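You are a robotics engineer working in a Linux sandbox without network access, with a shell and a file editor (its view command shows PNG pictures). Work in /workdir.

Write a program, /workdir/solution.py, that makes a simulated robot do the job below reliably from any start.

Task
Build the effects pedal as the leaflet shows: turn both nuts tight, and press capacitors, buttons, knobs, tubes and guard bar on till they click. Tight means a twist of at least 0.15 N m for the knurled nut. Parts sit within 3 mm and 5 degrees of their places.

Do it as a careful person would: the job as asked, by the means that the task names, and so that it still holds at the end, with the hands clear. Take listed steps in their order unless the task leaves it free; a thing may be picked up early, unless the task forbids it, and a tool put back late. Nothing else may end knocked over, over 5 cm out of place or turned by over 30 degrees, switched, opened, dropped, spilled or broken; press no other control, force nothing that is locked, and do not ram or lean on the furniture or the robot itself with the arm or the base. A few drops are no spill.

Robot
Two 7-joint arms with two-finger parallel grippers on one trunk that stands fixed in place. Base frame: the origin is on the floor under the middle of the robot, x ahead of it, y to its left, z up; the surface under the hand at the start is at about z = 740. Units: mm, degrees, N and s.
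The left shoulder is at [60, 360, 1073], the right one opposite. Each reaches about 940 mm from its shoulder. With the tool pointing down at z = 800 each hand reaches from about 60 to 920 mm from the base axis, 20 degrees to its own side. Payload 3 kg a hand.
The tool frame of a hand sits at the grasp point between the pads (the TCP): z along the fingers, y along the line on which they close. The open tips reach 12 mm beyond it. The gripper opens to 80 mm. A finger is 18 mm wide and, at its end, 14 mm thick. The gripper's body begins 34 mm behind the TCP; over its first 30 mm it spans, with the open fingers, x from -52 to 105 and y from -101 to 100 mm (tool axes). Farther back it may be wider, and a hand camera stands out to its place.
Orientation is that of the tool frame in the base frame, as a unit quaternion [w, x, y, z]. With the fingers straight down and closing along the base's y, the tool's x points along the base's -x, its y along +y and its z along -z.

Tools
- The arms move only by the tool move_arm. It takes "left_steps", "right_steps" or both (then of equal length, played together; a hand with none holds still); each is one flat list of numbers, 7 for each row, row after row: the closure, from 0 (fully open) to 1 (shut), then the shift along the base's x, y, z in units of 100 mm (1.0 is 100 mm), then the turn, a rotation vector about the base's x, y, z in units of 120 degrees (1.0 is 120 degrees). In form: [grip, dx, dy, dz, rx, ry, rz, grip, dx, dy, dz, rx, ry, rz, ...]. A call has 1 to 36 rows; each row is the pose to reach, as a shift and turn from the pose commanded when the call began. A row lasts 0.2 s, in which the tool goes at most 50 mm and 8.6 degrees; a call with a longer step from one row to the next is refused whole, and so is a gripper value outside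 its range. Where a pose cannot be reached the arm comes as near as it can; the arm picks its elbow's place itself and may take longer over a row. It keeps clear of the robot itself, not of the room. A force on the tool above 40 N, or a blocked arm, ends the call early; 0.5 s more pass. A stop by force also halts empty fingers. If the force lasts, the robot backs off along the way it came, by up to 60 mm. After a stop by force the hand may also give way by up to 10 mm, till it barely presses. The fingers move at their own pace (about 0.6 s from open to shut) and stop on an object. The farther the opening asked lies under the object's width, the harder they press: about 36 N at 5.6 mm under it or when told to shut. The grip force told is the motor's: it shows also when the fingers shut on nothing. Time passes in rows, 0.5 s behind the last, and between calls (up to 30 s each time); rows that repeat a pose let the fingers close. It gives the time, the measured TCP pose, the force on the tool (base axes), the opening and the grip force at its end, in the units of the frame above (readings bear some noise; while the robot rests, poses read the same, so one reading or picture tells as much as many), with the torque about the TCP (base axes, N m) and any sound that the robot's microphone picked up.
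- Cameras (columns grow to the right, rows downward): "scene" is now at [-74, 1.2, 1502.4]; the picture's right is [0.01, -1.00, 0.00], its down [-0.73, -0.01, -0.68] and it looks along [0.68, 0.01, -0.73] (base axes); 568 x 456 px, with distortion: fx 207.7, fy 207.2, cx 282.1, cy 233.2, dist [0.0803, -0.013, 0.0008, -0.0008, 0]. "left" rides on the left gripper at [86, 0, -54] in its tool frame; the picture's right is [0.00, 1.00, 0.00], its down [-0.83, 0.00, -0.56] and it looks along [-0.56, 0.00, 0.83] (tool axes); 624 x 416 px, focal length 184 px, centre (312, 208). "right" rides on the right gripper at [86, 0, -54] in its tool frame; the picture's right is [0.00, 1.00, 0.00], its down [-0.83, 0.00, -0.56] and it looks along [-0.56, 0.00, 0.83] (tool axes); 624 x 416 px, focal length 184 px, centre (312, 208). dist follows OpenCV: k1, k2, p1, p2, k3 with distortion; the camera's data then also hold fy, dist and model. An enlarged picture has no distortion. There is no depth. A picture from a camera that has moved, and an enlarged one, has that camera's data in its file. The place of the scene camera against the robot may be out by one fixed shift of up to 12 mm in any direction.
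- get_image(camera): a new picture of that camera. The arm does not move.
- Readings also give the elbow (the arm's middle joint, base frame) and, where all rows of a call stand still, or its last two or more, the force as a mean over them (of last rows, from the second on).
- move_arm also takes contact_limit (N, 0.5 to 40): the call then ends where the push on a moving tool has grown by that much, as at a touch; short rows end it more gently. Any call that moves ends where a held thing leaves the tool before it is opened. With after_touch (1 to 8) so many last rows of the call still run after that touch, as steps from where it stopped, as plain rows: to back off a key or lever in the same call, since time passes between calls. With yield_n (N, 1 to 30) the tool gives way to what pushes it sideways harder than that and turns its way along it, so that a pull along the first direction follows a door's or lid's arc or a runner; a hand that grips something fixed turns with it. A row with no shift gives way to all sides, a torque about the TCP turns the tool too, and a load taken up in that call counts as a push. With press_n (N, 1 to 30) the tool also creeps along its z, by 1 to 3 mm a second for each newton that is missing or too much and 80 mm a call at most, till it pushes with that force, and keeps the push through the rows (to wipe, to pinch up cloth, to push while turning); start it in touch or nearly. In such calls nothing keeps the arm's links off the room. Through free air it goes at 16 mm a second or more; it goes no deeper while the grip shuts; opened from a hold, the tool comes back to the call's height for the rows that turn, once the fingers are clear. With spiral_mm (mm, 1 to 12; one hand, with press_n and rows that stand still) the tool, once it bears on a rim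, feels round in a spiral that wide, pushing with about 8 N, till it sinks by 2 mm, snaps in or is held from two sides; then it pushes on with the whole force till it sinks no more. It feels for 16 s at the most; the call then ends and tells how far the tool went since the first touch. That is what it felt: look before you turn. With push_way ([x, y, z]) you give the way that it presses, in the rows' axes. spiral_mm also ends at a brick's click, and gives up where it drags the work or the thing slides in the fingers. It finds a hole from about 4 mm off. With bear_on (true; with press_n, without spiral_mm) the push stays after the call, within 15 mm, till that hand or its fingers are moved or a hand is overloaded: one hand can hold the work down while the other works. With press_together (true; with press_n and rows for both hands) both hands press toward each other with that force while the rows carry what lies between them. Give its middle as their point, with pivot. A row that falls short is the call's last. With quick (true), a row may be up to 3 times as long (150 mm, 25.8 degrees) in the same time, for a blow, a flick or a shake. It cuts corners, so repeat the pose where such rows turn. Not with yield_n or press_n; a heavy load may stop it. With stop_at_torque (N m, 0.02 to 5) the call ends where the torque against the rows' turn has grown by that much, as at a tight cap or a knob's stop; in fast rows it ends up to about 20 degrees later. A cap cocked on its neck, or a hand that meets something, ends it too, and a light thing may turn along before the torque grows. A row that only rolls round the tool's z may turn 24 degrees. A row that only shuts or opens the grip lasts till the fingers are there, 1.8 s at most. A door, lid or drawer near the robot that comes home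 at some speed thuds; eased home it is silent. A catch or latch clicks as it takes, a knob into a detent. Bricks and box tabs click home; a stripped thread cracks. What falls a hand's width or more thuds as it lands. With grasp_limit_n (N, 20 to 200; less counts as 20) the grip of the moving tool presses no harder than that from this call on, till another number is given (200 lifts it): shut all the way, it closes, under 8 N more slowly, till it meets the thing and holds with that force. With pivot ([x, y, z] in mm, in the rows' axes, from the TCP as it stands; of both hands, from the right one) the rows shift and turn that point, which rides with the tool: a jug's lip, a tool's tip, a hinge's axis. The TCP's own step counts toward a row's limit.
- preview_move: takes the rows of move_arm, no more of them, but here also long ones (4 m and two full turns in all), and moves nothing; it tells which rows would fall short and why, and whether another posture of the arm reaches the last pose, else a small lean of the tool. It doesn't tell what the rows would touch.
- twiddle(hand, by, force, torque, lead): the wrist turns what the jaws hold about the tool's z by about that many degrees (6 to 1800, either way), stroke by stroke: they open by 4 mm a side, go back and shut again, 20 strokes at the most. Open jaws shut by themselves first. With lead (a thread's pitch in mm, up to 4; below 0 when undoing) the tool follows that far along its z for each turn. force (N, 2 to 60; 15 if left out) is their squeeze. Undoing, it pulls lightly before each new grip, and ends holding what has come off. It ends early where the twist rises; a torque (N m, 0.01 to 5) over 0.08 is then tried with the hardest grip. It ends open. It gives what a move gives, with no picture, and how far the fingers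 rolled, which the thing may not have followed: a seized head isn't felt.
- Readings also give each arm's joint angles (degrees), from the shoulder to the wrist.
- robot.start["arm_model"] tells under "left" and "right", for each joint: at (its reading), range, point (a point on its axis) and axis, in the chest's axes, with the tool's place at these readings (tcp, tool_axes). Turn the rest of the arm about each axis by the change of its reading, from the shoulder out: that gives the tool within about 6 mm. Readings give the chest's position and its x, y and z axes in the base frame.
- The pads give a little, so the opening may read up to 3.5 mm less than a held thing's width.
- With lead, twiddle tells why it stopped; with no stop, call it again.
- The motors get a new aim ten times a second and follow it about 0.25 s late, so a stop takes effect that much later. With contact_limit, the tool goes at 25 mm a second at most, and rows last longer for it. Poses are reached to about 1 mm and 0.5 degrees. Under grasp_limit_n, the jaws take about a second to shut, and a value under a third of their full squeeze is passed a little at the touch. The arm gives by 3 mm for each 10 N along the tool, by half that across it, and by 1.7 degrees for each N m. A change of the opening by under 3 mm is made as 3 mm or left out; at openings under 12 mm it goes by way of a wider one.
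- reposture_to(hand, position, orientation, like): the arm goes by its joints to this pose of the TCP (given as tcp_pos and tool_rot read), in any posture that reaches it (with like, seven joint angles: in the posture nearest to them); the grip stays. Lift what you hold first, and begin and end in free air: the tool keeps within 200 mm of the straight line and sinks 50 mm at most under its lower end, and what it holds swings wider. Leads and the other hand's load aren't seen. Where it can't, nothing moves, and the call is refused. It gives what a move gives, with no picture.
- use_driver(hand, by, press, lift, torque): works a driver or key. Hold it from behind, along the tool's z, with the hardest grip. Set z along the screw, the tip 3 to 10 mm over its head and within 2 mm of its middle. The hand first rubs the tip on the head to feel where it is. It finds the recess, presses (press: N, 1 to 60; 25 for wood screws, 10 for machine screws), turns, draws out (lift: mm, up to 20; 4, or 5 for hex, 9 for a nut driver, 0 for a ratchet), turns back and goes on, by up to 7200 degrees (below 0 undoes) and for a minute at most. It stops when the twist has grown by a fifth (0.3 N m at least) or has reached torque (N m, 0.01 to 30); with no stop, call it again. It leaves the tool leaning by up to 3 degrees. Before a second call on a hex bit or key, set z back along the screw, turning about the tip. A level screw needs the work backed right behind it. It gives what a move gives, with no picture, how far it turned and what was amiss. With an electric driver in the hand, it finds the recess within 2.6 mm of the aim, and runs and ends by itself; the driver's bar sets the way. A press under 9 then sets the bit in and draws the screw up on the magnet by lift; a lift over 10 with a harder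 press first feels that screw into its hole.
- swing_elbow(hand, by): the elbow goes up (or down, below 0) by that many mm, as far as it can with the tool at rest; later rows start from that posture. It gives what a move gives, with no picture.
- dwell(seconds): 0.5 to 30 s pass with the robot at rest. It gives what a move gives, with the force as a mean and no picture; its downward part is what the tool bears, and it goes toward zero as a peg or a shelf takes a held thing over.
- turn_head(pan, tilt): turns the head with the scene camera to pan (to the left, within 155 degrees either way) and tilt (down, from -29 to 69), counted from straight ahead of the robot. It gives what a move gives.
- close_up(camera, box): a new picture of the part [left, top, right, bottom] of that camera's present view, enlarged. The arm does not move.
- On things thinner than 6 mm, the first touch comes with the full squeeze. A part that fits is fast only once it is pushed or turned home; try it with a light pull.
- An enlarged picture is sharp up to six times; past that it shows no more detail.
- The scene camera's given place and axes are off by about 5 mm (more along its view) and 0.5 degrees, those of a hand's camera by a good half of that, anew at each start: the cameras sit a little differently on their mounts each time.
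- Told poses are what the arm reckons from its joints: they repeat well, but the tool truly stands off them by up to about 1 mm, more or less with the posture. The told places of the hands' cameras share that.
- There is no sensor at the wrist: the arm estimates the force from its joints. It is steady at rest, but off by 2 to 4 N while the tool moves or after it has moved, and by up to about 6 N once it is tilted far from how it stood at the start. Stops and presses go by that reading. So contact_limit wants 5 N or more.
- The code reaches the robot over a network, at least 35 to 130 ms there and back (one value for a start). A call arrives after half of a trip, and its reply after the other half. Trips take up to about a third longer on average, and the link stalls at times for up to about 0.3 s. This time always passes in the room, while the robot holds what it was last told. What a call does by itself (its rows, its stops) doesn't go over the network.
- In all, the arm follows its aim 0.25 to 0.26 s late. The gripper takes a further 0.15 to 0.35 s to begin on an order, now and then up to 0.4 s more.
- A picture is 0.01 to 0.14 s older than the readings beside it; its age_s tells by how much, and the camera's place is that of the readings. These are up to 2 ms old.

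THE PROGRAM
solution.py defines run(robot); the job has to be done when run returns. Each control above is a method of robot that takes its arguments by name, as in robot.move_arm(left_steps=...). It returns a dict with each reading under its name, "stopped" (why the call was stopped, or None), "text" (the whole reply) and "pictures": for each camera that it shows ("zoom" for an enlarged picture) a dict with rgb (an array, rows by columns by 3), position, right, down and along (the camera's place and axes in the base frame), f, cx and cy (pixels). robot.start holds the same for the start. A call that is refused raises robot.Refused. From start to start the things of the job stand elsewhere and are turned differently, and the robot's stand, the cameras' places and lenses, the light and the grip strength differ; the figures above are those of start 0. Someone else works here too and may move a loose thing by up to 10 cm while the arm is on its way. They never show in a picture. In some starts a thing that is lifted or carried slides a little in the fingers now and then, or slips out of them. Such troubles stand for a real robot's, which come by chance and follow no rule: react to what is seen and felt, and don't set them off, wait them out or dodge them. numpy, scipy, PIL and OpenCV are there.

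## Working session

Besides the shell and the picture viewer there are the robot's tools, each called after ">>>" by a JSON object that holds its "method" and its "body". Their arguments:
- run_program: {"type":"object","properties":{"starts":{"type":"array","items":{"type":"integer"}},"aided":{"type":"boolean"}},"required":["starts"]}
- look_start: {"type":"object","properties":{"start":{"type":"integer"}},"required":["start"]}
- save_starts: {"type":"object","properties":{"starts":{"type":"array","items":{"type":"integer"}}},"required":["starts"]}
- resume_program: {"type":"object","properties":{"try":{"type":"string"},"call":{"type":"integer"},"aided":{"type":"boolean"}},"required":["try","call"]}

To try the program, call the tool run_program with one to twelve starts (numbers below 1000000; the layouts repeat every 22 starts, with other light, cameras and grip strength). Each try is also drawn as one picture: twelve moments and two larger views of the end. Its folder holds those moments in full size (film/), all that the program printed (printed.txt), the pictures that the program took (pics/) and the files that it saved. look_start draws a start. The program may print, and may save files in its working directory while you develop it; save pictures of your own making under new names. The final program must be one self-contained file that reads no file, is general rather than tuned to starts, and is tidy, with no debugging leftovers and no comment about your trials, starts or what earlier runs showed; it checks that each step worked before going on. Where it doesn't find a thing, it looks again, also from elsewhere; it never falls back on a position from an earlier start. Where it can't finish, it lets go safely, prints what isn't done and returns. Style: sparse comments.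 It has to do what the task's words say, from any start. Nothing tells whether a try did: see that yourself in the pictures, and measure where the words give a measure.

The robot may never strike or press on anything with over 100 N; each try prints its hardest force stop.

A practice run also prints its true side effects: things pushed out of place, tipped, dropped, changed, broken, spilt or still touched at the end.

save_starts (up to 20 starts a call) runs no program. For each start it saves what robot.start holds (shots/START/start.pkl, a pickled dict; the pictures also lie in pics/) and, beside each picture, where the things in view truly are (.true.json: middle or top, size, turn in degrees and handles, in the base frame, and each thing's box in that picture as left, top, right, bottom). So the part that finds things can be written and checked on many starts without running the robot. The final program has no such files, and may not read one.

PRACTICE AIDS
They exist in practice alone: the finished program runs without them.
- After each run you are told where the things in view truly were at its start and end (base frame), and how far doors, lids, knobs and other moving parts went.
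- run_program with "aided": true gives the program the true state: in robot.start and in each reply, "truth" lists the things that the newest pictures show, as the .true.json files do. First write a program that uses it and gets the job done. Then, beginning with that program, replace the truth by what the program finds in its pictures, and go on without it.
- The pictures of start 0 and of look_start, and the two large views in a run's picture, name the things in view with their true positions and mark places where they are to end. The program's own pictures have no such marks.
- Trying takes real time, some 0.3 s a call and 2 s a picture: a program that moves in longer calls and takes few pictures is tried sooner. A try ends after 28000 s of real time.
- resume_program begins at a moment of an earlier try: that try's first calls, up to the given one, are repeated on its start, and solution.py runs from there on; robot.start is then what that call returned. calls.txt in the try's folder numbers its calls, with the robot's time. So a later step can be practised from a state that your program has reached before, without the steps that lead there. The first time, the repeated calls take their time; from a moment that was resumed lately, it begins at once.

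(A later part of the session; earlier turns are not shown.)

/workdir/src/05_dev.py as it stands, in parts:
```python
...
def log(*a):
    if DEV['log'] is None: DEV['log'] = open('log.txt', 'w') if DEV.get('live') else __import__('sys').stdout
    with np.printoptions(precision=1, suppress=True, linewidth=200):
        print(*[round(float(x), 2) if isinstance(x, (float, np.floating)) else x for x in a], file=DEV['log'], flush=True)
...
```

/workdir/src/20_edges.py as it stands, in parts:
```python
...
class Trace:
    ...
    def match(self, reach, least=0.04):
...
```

```bash
cd /workdir && for s in 40 41 42; do echo == $s; grep -an "^lower cap\|^load.*capac\|^member circ\|^pedal\|DONE cap\|RETRY\|SLID\|^handover\|^PLAN cap\|^pick cap" runs/022_start$s/log.txt | awk -F: '$1>200 && $1<440' | sed -E 's/ +/ /g' | cut -c1-150 | awk '/lower/{n++; if(n>6 && n%4) next} !/lower/{n=0} {print}'; done
```

```text
== 40
201:load 45 capacitor 0.99 0.38 [ 0.2 0.1 -0.7 -0. -0.1 0. ] TRUE d [-0. -0.5 -0.9] tilt 64 yaw -117.0
204:handover 46 0.98 0.71 [ 0.2 0.5 -0.8 -0.4 0. -0. ] TRUE d [-0.2 -0.1 -0.1] tilt 65 yaw -118.0
215:pedal [47] 0.8 0.7 [-0.8 1.1 -0.7 0.1 0.1 -0. ] z -0.4
216:load 48 capacitor 0.98 0.43 [-0.1 0.1 1.7 0. -0.2 0. ] TRUE d [ 0.5 -0.1 0.1] tilt 1 yaw -148.0
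218:load 49 capacitor 1.0 0.41 [ 0.1 0. -0.2 0. 0. 0. ] TRUE d [-0.3 0.6 -0.4] tilt 1 yaw -148.0
219:pedal [47, 50] 0.79 1.1 [ 0. -0.1 -0. 0. 0. -0.1] z -0.43
220:member circuit board 0.81 1.18 [ 0. -0.1 -0. 0. 0. 0. ]
225:lower capacitor [ 0. -1.3 5.3] False aim [-0.8 -0.8]
231:lower capacitor [ 0.3 -1. 5.3] False aim [-0.8 -0.8]
237:lower capacitor [-0.6 -1. 5.1] False aim [-0.8 -0.8]
243:lower capacitor [-0.7 -0.8 5.2] False aim [-1. -0.4]
249:lower capacitor [-1.4 -0.8 5.2] False aim [-1.4 -0.6]
255:lower capacitor [-0.2 -1.1 5.1] False aim [-0.8 0. ]
267:lower capacitor [-0.5 -1.4 5.3] False aim [-1. -1.6]
291:lower capacitor [-1.1 -1.7 5.1] False aim [-1.4 -1.6]
315:lower capacitor [ 0.2 -0.4 4.7] False aim [0. 0.]
339:lower capacitor [-0.2 -1.3 4.8] False aim [-1.4 -1.6]
363:lower capacitor [-1.4 -1.1 5. ] False aim [-1.4 -1.2]
383:RETRY
386:pedal [51] 0.8 0.71 [-0.3 -0.2 0.1 0. -0. -0.1] z -0.32
387:load 52 capacitor 0.63 0.43 [-0.5 0. -0. 0. -0.1 0. ] TRUE d [-0.2 0.3 -0. ] tilt 4 yaw -147.0
388:SLID 0.86 0.43 [-3.1 -0.3 1.9 0.1 -5.9 0. ] TRUE d [1.3 1.3 2.7] tilt 4 yaw -147.0
390:load 53 capacitor 0.89 0.41 [ 0.1 -0. -0.1 0. 0. 0. ] TRUE d [0.9 1.2 3.1] tilt 2 yaw -147.0
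391:pedal [51, 54] 0.79 1.07 [-0. -0.1 -0.1 -0. 0. -0. ] z -0.38
392:member circuit board 0.81 1.15 [ 0. -0.1 -0. 0. 0. 0. ]
397:lower capacitor [-0. -0.9 1.9] False aim [-0.8 -0.8]
419:pedal [55] 0.83 0.51 [ 0.4 -0.3 0. 0. -0.1 -0.7] z -0.37
421:DONE capacitor TRUE d [ 0.4 -0. -0.4] tilt 0 yaw -147.0 t 506.7
439:pedal [58] 0.72 1.0 [ 0.6 -0.7 0.1 0. -0. -0.1] z -0.3
== 41
202:handover 63 0.83 0.67 [ 0.6 -1.6 -1. -0.9 0.1 -0.1] TRUE d [-0.2 1.2 -0.5] tilt 44 yaw -109.0
213:pedal [64] 0.8 0.95 [ 0.3 -0.6 -0.1 -0. 0.1 -0.4] z 0.16
214:load 65 capacitor 1.0 0.47 [ 0.1 0. -1.2 -0. 0.1 -0. ] TRUE d [ 0.5 1. -0.6] tilt 1 yaw -133.0
216:load 66 capacitor 0.94 0.48 [-0.5 0. 0.6 0. -0. 0. ] TRUE d [-0. 0.6 0.7] tilt 1 yaw -134.0
217:pedal [64, 67] 0.81 1.44 [-0.1 -0.1 -0.3 -0. -0. -0. ] z -0.15
218:member circuit board 0.85 1.45 [ 0.1 0.3 0. -0. -0. -0.2]
223:lower capacitor [-1. -1.7 4.8] False aim [-0.6 -1. ]
229:lower capacitor [-0.5 -0.2 4.7] False aim [-0.6 -0.8]
235:lower capacitor [-0.3 -1.4 4.4] False aim [-0.4 -1. ]
241:lower capacitor [-1.2 -0.6 4.5] False aim [-1. -0.8]
247:lower capacitor [ 0.1 -0.8 4.9] False aim [ 0. -0.8]
253:lower capacitor [-0.6 -1.1 4.6] False aim [-0.8 -1. ]
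265:lower capacitor [ 0.7 -1.6 4.8] False aim [ 0.2 -1.6]
289:lower capacitor [-1.2 -2. 4.8] False aim [-1.6 -1.2]
313:lower capacitor [ 0.5 -0.3 4.6] False aim [0. 0.]
337:lower capacitor [-0.5 -0.1 4.6] False aim [-1.2 0.2]
361:lower capacitor [-1.3 -1.2 4.2] False aim [-1.8 -0.8]
381:RETRY
384:pedal [68] 0.84 0.95 [ 0.1 -0.1 0.3 0. 0. 0.1] z 0.16
385:load 69 capacitor 1.0 0.47 [ 0.4 -0.1 -1. 0. 0.1 -0. ] TRUE d [0.3 0.6 0. ] tilt 1 yaw -133.0
387:load 70 capacitor 0.96 0.47 [-0.5 0. 0.6 -0. -0. 0. ] TRUE d [-0.1 0.6 0.4] tilt 1 yaw -133.0
388:pedal [68, 71] 0.83 1.43 [ 0. -0.1 0. -0. -0. -0. ] z 0.19
389:member circuit board 0.85 1.43 [ 0.1 0.1 0. -0. -0. 0. ]
394:lower capacitor [ 0. -0.7 4.4] False aim [-0.6 -1. ]
400:lower capacitor [-0.1 -0.8 4.4] False aim [-0.8 -1. ]
406:lower capacitor [-0.5 -1.8 4.6] False aim [-0.8 -1. ]
412:lower capacitor [-1.4 -1.4 0.8] False aim [-0.8 -1. ]
422:pedal [72] 0.84 0.78 [ 0.2 -0.5 -0.1 0. -0. -0.2] z 0.12
424:DONE capacitor TRUE d [-0.8 -0.3 -0.4] tilt 0 yaw -133.0 t 540.0
== 42
206:pedal [54] 0.78 1.0 [-0.2 -0.6 -0.1 -0. 0.1 -0.1] z 0.15
207:load 55 capacitor 0.99 0.4 [-0.3 -0.1 1.8 -0. -0.2 -0. ] TRUE d [-0. 0.2 -1.3] tilt 2 yaw -91.0
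209:load 56 capacitor 1.0 0.4 [ 0.1 -0. -0. -0. 0. -0. ] TRUE d [ 0.4 -0. -1.4] tilt 2 yaw -91.0
210:pedal [54, 57] 0.76 1.54 [ 0.1 -0. 0. 0. 0. -0. ] z 0.15
211:member circuit board 0.78 1.43 [ 0.1 0.2 -0. -0. -0. -0.1]
216:lower capacitor [ 1. -0.9 5.9] False aim [ 0.2 -1. ]
222:lower capacitor [ 1.1 -0.9 5.8] False aim [ 0.2 -1. ]
228:lower capacitor [-0. 0.1 5.5] False aim [ 0. -1.]
234:lower capacitor [ 0.4 -0.2 5.7] False aim [ 0. -1.]
240:lower capacitor [ 0.3 -0.2 5.7] False aim [ 0. -1.2]
246:lower capacitor [ 0.4 -0.7 5.5] False aim [ 0. -1.2]
258:lower capacitor [ 1. -1.1 5.7] False aim [-0.2 -1.4]
282:lower capacitor [ 1. -1.8 5.7] False aim [ 0.4 -1.8]
306:lower capacitor [-0.3 -2. 5.5] False aim [ 0. -2.]
330:lower capacitor [1.6 0.2 5.8] False aim [ 1.2 -0.2]
354:lower capacitor [-0.3 -1.1 5.3] False aim [-1. -1.2]
374:RETRY
377:pedal [58] 0.78 1.0 [ 0.3 -0.1 0.1 -0. -0. -0. ] z 0.2
378:load 59 capacitor 0.95 0.41 [-1.1 -0. 0.4 0. -0.3 0. ] TRUE d [-0. 0.7 -0. ] tilt 1 yaw -90.0
380:load 60 capacitor 1.0 0.41 [-0.3 0. 0.2 0. -0.1 0. ] TRUE d [-0.4 0.9 0.3] tilt 1 yaw -90.0
381:pedal [58, 61] 0.77 1.53 [-0. 0. 0.1 0. 0. -0. ] z 0.35
382:member circuit board 0.78 1.41 [ 0.1 0. -0. 0. -0. -0. ]
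387:lower capacitor [ 0.3 -0.6 0.6] False aim [ 0.2 -1. ]
399:pedal [62] 0.76 0.79 [-0.1 0.2 -0.2 0. -0.1 -0.1] z 0.12
401:DONE capacitor TRUE d [ 0.5 0.4 -0.4] tilt 0 yaw -90.0 t 496.3
419:pedal [65] 0.76 0.96 [ 0.4 0.5 0.4 0. -0.2 0.1] z 0.49
431:pedal [68] 0.78 0.81 [0.2 0.3 0.3 0. 0.2 0. ] z 0.75
```

```bash
cd /workdir && for s in 34; do echo == $s; grep -an "^lower\|^load\|^member\|^pedal\|DONE\|RETRY\|SLID\|^handover\|^PLAN\|^pick\|TROUBLE\|CARRY\|^see\|marks" runs/022_start$s/log.txt | awk -F: '$1>640 && $1<1000' | sed -E 's/ +/ /g' | cut -c1-150; done
```

```text
== 34
641:lower teal knob [-0.2 0.2 1.6] False aim [0. 0.6]
649:pedal [105] 0.6 1.0 [-0.3 -0.5 0.1 -0. -0.1 0.1] z 0.57
650:member teal knob 0.99 1.0 [-0. 0.6 -0.8 0.1 -0.2 -0. ]
651:DONE teal knob TRUE d [-0.7 1.8 -1.7] tilt 0 yaw -33.0 t 1067.7
653:see tube [106] 1.15 [ 589.4 -219.5 759.7] [ 0.4 -0.3 0.3 -0.6 -0.2 -0.6] tilt 90.92 TRUE d [-0.4 -1.5 -0.7] tilt 92 yaw 21.0
654:marks 0.63 [ 0.3 -0.9 -0. ]
655:PLAN tube [ 589.4 -219.5 759.7] ('right', 5.5, np.float64(30.6)) t 1070.8
657:see tube [107] 1.01 [ 589.2 -220.4 759.6] [-0.2 -0.9 -0.2 0.7 0.2 0.8] tilt 91.68 TRUE d [-0.2 -0.6 -0.6] tilt 92 yaw 21.0
663:pick tube right short 0.45 [ 0.1 0.2 -0.4 0.1 -0.2 -0.1]
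669:load 108 tube 0.65 0.85 [-0.1 -0. -1.1 -0. -0.2 0.1] TRUE d [-0.4 2.4 -0.7] tilt 65 yaw 174.0
672:handover 109 0.67 0.91 [-1.2 0.4 -0.6 -1.2 -0.2 0.5] TRUE d [-0.2 2. -0.1] tilt 65 yaw 174.0
683:pedal [110] 0.54 0.72 [ 0.2 1.7 -0.7 -0. 0.1 -0. ] z -0.09
684:load 111 tube 0.67 0.84 [ 0.1 0.1 -0.1 0. 0.1 0. ] TRUE d [0.7 1. 0.7] tilt 1 yaw 91.0
686:load 112 tube 0.68 0.84 [ 1.3 -0.1 1. -0.2 0. -0.1] TRUE d [-0.3 0. -1.2] tilt 2 yaw 87.0
687:pedal [110, 113] 0.62 1.05 [-0.6 0.1 -0.1 -0. 0. 0.1] z -0.22
688:member circuit board 0.12 1.14 [-0.1 0. 0. 0. -0. 0. ]
693:lower tube [-0.4 -0.9 4.8] False aim [-0.6 -0.2]
699:lower tube [-1.3 0.1 4.9] False aim [-0.8 0.2]
705:lower tube [0.1 0.3 4.5] False aim [-0.2 0.4]
711:lower tube [-0.8 0.5 4.7] False aim [-0.8 1. ]
717:lower tube [-1.2 -1.4 9.8] False aim [-1.6 -1.2]
723:lower tube [ 1. -0.9 4.9] False aim [ 0.6 -0.6]
729:lower tube [-0.8 1. 9.7] False aim [-0.8 1.4]
735:lower tube [-1.8 -0.9 9.8] False aim [-2.2 -0.4]
741:lower tube [ 1. -0. 4.6] False aim [0.8 0.6]
747:lower tube [-1.8 0.4 9.6] False aim [-2.2 0.6]
753:lower tube [0.8 0.7 4.8] False aim [0.4 1.4]
759:lower tube [ 0.6 -2.2 9.8] False aim [ 0. -1.8]
765:lower tube [0.7 0.8 4.7] False aim [0. 1.8]
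767:RETRY
770:pedal [114] 0.51 0.75 [ 0.4 -0.1 0.2 -0. -0. -0.1] z 0.0
771:load 115 tube 0.45 0.84 [-0.6 -0.1 0.8 -0.1 -0.8 -0. ] TRUE d [-0.8 -0.1 -0.4] tilt 3 yaw 86.0
773:load 116 tube 0.53 0.84 [-0.7 -0.2 0.8 0. -0.9 0. ] TRUE d [-0.3 -0.2 -0.2] tilt 3 yaw 86.0
774:pedal [114, 117] 0.61 1.08 [-0.2 0.1 -0. 0. 0. -0.1] z -0.03
775:member circuit board 0.17 1.16 [ 0.1 -0.1 -0. 0. 0. 0. ]
780:lower tube [-0.3 -0.3 9.2] False aim [-0.6 -0.2]
786:lower tube [-1.3 -0.3 9.4] False aim [-1.2 0.2]
792:lower tube [-1. 0.7 9.3] False aim [-0.6 0.8]
798:lower tube [ 0.5 -0.3 9. ] False aim [0.4 0.2]
804:lower tube [-0.1 -1.8 9.3] False aim [-0.8 -1.4]
810:lower tube [0.6 0.9 9.1] False aim [0. 1.]
816:lower tube [-1.6 -1.4 10. ] False aim [-1.6 -1.2]
822:lower tube [-2.1 0.2 9.9] False aim [-2. 0.4]
828:lower tube [-0.2 0.8 9.2] False aim [-0.6 1.2]
834:lower tube [-1.1 1.1 9.6] False aim [-1.4 1.6]
840:lower tube [ 1.2 -1.1 9.2] False aim [ 1. -1.]
846:lower tube [-0.1 -0.8 9.4] False aim [-0.6 -1. ]
852:lower tube [-0.1 1.8 9.4] False aim [-0.4 2.2]
854:RETRY
856:TROUBLE the tube does not go into its place
858:load 118 tube 0.43 0.83 [-1. 0.1 -0.9 0. -0.1 0. ] TRUE d [-0.5 0.3 -2.2] tilt 7 yaw 159.0
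867:see tube [119] 1.12 [ 812.5 -137.4 759.5] [ 1.9 0.9 0. 0.7 -0.6 -1. ] tilt 90.81 TRUE d [ 0.5 1.4 -0.5] tilt 92 yaw 143.0
868:marks 1.42 [ 0.6 0.8 -0. ]
869:PLAN tube [ 812.5 -137.4 759.5] None t 1306.8
870:CARRY tube ('right', 6.3, np.float64(36.01580018398595), 11) to [ 729.9 -155.3 759.5]
872:see tube [120] 1.05 [ 813. -137.4 759.4] [ 0.5 0. -0. -0.5 0.4 0.3] tilt 91.42 TRUE d [ 0. 1.4 -0.4] tilt 92 yaw 143.0
878:pick tube right short 0.23 [-0.2 -0.3 -0.2 0.1 0. 0.2]
883:load 121 tube 0.51 0.79 [-0.2 0.7 -0.2 0. -0. 0. ] TRUE d [ 0.7 0.3 -1. ] tilt 91 yaw 151.0
891:see tube [122] 1.11 [ 729.6 -156.6 759.6] [-0.8 -1.3 -0.4 -0.4 0.5 14.6] tilt 90.72 TRUE d [ 1.4 2.6 -0.6] tilt 92 yaw 151.0
892:marks 1.42 [ 0.5 0.9 -0. ]
893:PLAN tube [ 729.6 -156.6 759.6] ('right', 2.7, np.float64(30.6)) t 1337.4
895:see tube [123] 1.01 [ 730.5 -156.1 759.6] [ 0.8 0.5 0. -0.8 0.5 1. ] tilt 91.68 TRUE d [ 0.5 2.1 -0.6] tilt 92 yaw 151.0
901:pick tube right short 0.33 [ 0. 0.4 -0.3 -0. -0. -0.1]
906:load 124 tube 0.66 0.85 [ 0. -0.1 -0.5 -0. -0.1 0.1] TRUE d [-1.3 2. -0.6] tilt 65 yaw 174.0
909:handover 125 0.64 0.92 [-1. -0.5 -0.4 -1.5 -0.3 0.6] TRUE d [-0.3 2.5 -0.2] tilt 65 yaw 174.0
920:pedal [126] 0.53 0.71 [ 0.1 -0.1 0.1 -0. -0. -0. ] z 0.02
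921:load 127 tube 0.67 0.85 [ 0. 0.2 -0. 0. 0. 0. ] TRUE d [1.3 1.2 0.9] tilt 1 yaw 92.0
923:load 128 tube 0.57 0.84 [ 1.3 -0.1 -0.6 0.1 0.9 0. ] TRUE d [0.3 0.2 0.9] tilt 1 yaw 92.0
924:pedal [126, 129] 0.62 1.04 [-0. -0. -0.3 0. 0. 0. ] z -0.24
925:member circuit board 0.08 1.12 [ 0.1 -0.1 -0. 0. 0. 0. ]
930:lower tube [-0.7 -1.1 2.8] False aim [-0.6 -0.2]
942:pedal [130] 0.59 0.58 [ 0.3 -0.1 0.1 0. 0. 0.1] z -0.19
943:member tube 0.52 1.0 [-0.1 -0.4 3.3 -0.1 -0.7 0. ]
944:DONE tube TRUE d [-0.9 -1. 1.8] tilt 0 yaw 92.0 t 1403.3
946:see tube [131] 0.54 [625.2 -2.8 759.5] [ 0.1 -11.9 -20.1 90.1 3.1 -0.4] tilt 89.81 TRUE d [-0.2 6.8 17.5] tilt 0 yaw 159.0
947:marks 0.0 [-0.1 1. -0. ]
949:see tube [131, 132] 0.8 [624.8 4.6 776.9] [-0.4 6.4 17.4 89.3 7.9 0.4] tilt 0.54 TRUE d [ 0.2 -0.6 0.1] tilt 0 yaw 159.0
950:marks 1.04 [-0. 0. 1.]
951:PLAN tube [624.8 4.6 776.9] ('right', 1.9, 30.6) t 1411.2
956:see tube [133] 0.82 [625.7 3.5 776.8] [ 0.9 -1.1 -0.2 0.6 0.2 0. ] tilt 0.15 TRUE d [-0.7 0.5 0.2] tilt 0 yaw 159.0
962:pick tube right short -0.58 [ 0.2 -0.9 0.6 -0.2 0.2 0.3]
967:pedal [134] 0.58 0.99 [ 0.5 -1.3 0.4 -0. -0.1 -0.1] z 0.17
968:load 135 tube 0.78 0.87 [-0.3 -0.2 0. 0.2 -0. -0. ] TRUE d [-1.1 0.9 0.6] tilt 1 yaw 121.0
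970:load 136 tube 0.74 0.87 [-0.2 0. 0.1 0.1 -0.1 -0. ] TRUE d [-1. 1.4 0.1] tilt 1 yaw 121.0
971:pedal [134, 137] 0.6 1.91 [ 0.1 0. 0.2 -0. -0. -0. ] z 0.32
972:member circuit board 0.3 2.0 [-0.1 -0.2 -0. 0. -0. 0.1]
977:lower tube [0.9 0.5 6.1] False aim [0.6 0.4]
983:lower tube [0.1 0.4 1.6] False aim [0. 0.2]
995:pedal [138] 0.57 0.99 [-0.3 0.4 -0.4 0. 0. -0. ] z -0.04
996:member tube 0.55 1.0 [-0.1 0.1 -0.7 -0.3 -0.2 0. ]
997:DONE tube TRUE d [-1.2 1.1 1.5] tilt 0 yaw 121.0 t 1462.3
999:see guard bar [139] 0.83 [ 841.3 -240.9 749.3] [ 1.9 -0.3 0. 0.1 -0. 0.3] tilt 0.02 TRUE d [-0.3 1.9 33.7] tilt 0 yaw -90.0
```

```bash
cd /workdir && cat > /tmp/tl.py <<'E'
import glob,re,sys
import numpy as np
kind=sys.argv[1]
rows=[]
for d in sorted(glob.glob('/workdir/runs/0[12]*_start*')):
    try: L=open(d+'/log.txt',errors='ignore').read().split('\n')
    except: continue
    dz=None;pz=0
    for i,l in enumerate(L):
        m=re.match(r'(load \d+ '+kind+r'|SLID).*TRUE d \[(.*?)\] tilt (\d+)',l)
        if m: dz=[float(x) for x in m[2].split()]; tilt=m[3]
        m=re.match(r'pedal.* z (-?[\d.]+)',l)
        if m: pz=float(m[1])
        m=re.match(r'lower '+kind+r' \[(.*?)\] (\w+)',l)
        if m and dz:
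            v=[float(x) for x in m[1].split()]
            nxt=[x for x in L[i+1:i+60] if x.startswith(('lower','pressed','pedal','RETRY'))]
            pr=[]
            for x in nxt:
                if not x.startswith('pressed'): break
                pr.append(x)
            res='peck' if not pr and m[2]!='True' else ('click' if m[2]=='True' or 'True' in pr[-1] else 'NOCLICK')
            trav=re.findall(r'\[(.*?)\]',pr[-1])[1].split()[2] if pr else ''
            rows.append((v[2],v[2]+dz[2]+pz,res,len(pr),trav,d.split('/')[-1],i+1,tilt))
rows.sort()
for r in rows:
    if float(sys.argv[2])<r[0]<float(sys.argv[3]): print('%.1f true %.1f'%r[:2],*r[2:])
import collections
print(collections.Counter((round(r[0]),r[2]) for r in rows))
E
python /tmp/tl.py tube 2.5 8.5
```

```text
Traceback (most recent call last):
  File "/tmp/tl.py", line 23, in <module>
    trav=re.findall(r'\[(.*?)\]',pr[-1])[1].split()[2] if pr else ''
         ~~~~~~~~~~~~~~~~~~~~~~~~~~~~~~~^^^
IndexError: list index out of range
```

```bash
cd /workdir && sed -i "s/trav=re.findall(r'\\\\\[(.\*?)\\\\\]',pr\[-1\])\[1\].split()\[2\] if pr else ''/trav=(re.findall(r'\\\\[(.*?)\\\\]',pr[-1])+['0 0 0']*2)[1].split()[2] if pr else ''/" /tmp/tl.py && python /tmp/tl.py tube 2.5 8.5
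```

```text
2.6 true 2.2 click 2 0 019_start12 1733 0
2.8 true 3.5 click 4 -1.4 022_start34 930 1
3.0 true 2.3 peck 0  019_start12 1616 1
3.0 true 2.7 peck 0  019_start12 1288 1
3.0 true 2.7 peck 0  019_start12 1318 1
3.0 true 2.7 peck 0  019_start12 1336 1
3.0 true 2.7 peck 0  019_start12 1342 1
3.0 true 2.7 peck 0  019_start12 1360 1
3.1 true 2.8 peck 0  019_start12 1300 1
3.1 true 2.8 peck 0  019_start12 1348 1
3.1 true 2.8 peck 0  019_start12 1354 1
3.1 true 3.1 click 4 -1.3 022_start40 875 2
3.2 true 2.5 peck 0  019_start12 1622 1
3.2 true 2.5 peck 0  019_start12 1628 1
3.2 true 2.5 peck 0  019_start12 1640 1
3.2 true 2.5 peck 0  019_start12 1652 1
3.2 true 2.5 peck 0  019_start12 1682 1
3.3 true 2.1 click 4 -1.2 022_start35 949 1
3.3 true 2.6 peck 0  019_start12 1610 1
3.3 true 2.6 peck 0  019_start12 1658 1
3.7 true 6.0 click 5 -4.5 021_start22 869 0
4.4 true 6.5 NOCLICK 8 -7.5 021_start31 1026 177
4.5 true 2.7 peck 0  019_start12 1417 1
4.5 true 2.7 peck 0  019_start12 1471 1
4.5 true 3.1 peck 0  022_start34 705 2
4.6 true 2.8 peck 0  019_start12 1423 1
4.6 true 2.8 peck 0  019_start12 1429 1
4.6 true 2.8 peck 0  019_start12 1453 1
4.6 true 3.2 peck 0  022_start34 741 2
4.6 true 3.9 peck 0  021_start31 863 180
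4.6 true 6.1 peck 0  021_start31 999 179
4.7 true 2.9 peck 0  019_start12 1477 1
4.7 true 3.3 peck 0  022_start34 711 2
4.7 true 3.3 peck 0  022_start34 765 2
4.7 true 4.0 peck 0  021_start31 821 180
4.7 true 4.0 peck 0  021_start31 833 180
4.8 true 3.4 peck 0  022_start34 693 2
4.8 true 3.4 peck 0  022_start34 753 2
4.8 true 4.1 peck 0  021_start31 734 180
4.8 true 4.1 peck 0  021_start31 776 180
4.8 true 4.1 peck 0  021_start31 782 180
4.8 true 4.1 peck 0  021_start31 851 180
4.8 true 6.3 peck 0  021_start31 969 179
4.8 true 6.3 peck 0  021_start31 993 179
4.9 true 3.5 peck 0  022_start34 699 2
4.9 true 3.5 peck 0  022_start34 723 2
4.9 true 4.2 peck 0  021_start31 764 180
4.9 true 6.4 peck 0  021_start31 1005 179
5.0 true 4.3 peck 0  021_start31 845 180
5.0 true 6.5 peck 0  021_start31 963 179
5.0 true 6.5 peck 0  021_start31 981 179
5.0 true 6.5 peck 0  021_start31 987 179
5.1 true 4.4 peck 0  021_start31 800 180
5.1 true 4.4 peck 0  021_start31 827 180
5.1 true 4.4 peck 0  021_start31 875 180
5.1 true 6.6 peck 0  021_start31 975 179
5.2 true 4.5 peck 0  021_start31 752 180
5.2 true 4.5 peck 0  021_start31 839 180
5.2 true 4.5 peck 0  021_start31 881 180
5.3 true 4.6 peck 0  021_start31 740 180
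5.3 true 4.6 peck 0  021_start31 806 180
5.3 true 4.6 peck 0  021_start31 869 180
5.4 true 4.7 peck 0  021_start31 746 180
5.4 true 4.7 peck 0  021_start31 788 180
5.4 true 4.7 peck 0  021_start31 857 180
5.5 true 4.8 peck 0  021_start31 770 180
5.6 true 4.9 peck 0  021_start31 887 180
5.6 true 4.9 peck 0  021_start31 893 180
5.6 true 7.1 peck 0  021_start30 678 1
5.8 true 7.5 peck 0  022_start42 952 1
5.9 true 6.5 peck 0  021_start28 738 1
5.9 true 7.4 click 2 0 012_start0 902 1
6.0 true 5.3 peck 0  021_start31 758 180
6.0 true 6.4 peck 0  022_start43 693 0
6.1 true 5.4 peck 0  021_start31 794 180
6.1 true 6.1 peck 0  021_start26 648 1
6.1 true 6.5 peck 0  022_start34 977 1
6.3 true 8.0 click 2 0 012_start10 689 2
6.4 true 6.8 peck 0  022_start43 705 0
6.4 true 7.8 peck 0  019_start12 1877 1
6.4 true 8.4 click 1 0 012_start17 636 0
6.6 true 7.8 click 2 0 012_start10 634 1
6.8 true 7.2 peck 0  022_start43 711 0
6.8 true 7.2 peck 0  022_start43 717 0
6.8 true 8.5 peck 0  022_start42 958 1
6.9 true 7.3 peck 0  022_start43 699 0
6.9 true 7.5 peck 0  019_start14 1911 1
7.0 true 7.4 peck 0  022_start43 723 0
8.0 true 7.7 peck 0  019_start12 1312 1
8.3 true 8.0 peck 0  019_start12 1294 1
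8.4 true 8.1 peck 0  019_start12 1282 1
8.4 true 8.1 peck 0  019_start12 1306 1
8.4 true 8.1 peck 0  019_start12 1324 1
8.4 true 8.1 peck 0  019_start12 1330 1
Counter({(1, 'click'): 44, (5, 'peck'): 40, (10, 'peck'): 20, (2, 'click'): 18, (3, 'peck'): 16, (9, 'peck'): 15, (6, 'peck'): 13, (8, 'peck'): 7, (7, 'peck'): 6, (3, 'click'): 4, (4, 'peck'): 3, (6, 'click'): 3, (0, 'click'): 2, (11, 'peck'): 2, (-1, 'NOCLICK'): 1, (4, 'click'): 1, (4, 'NOCLICK'): 1, (7, 'click'): 1, (10, 'click'): 1})
```

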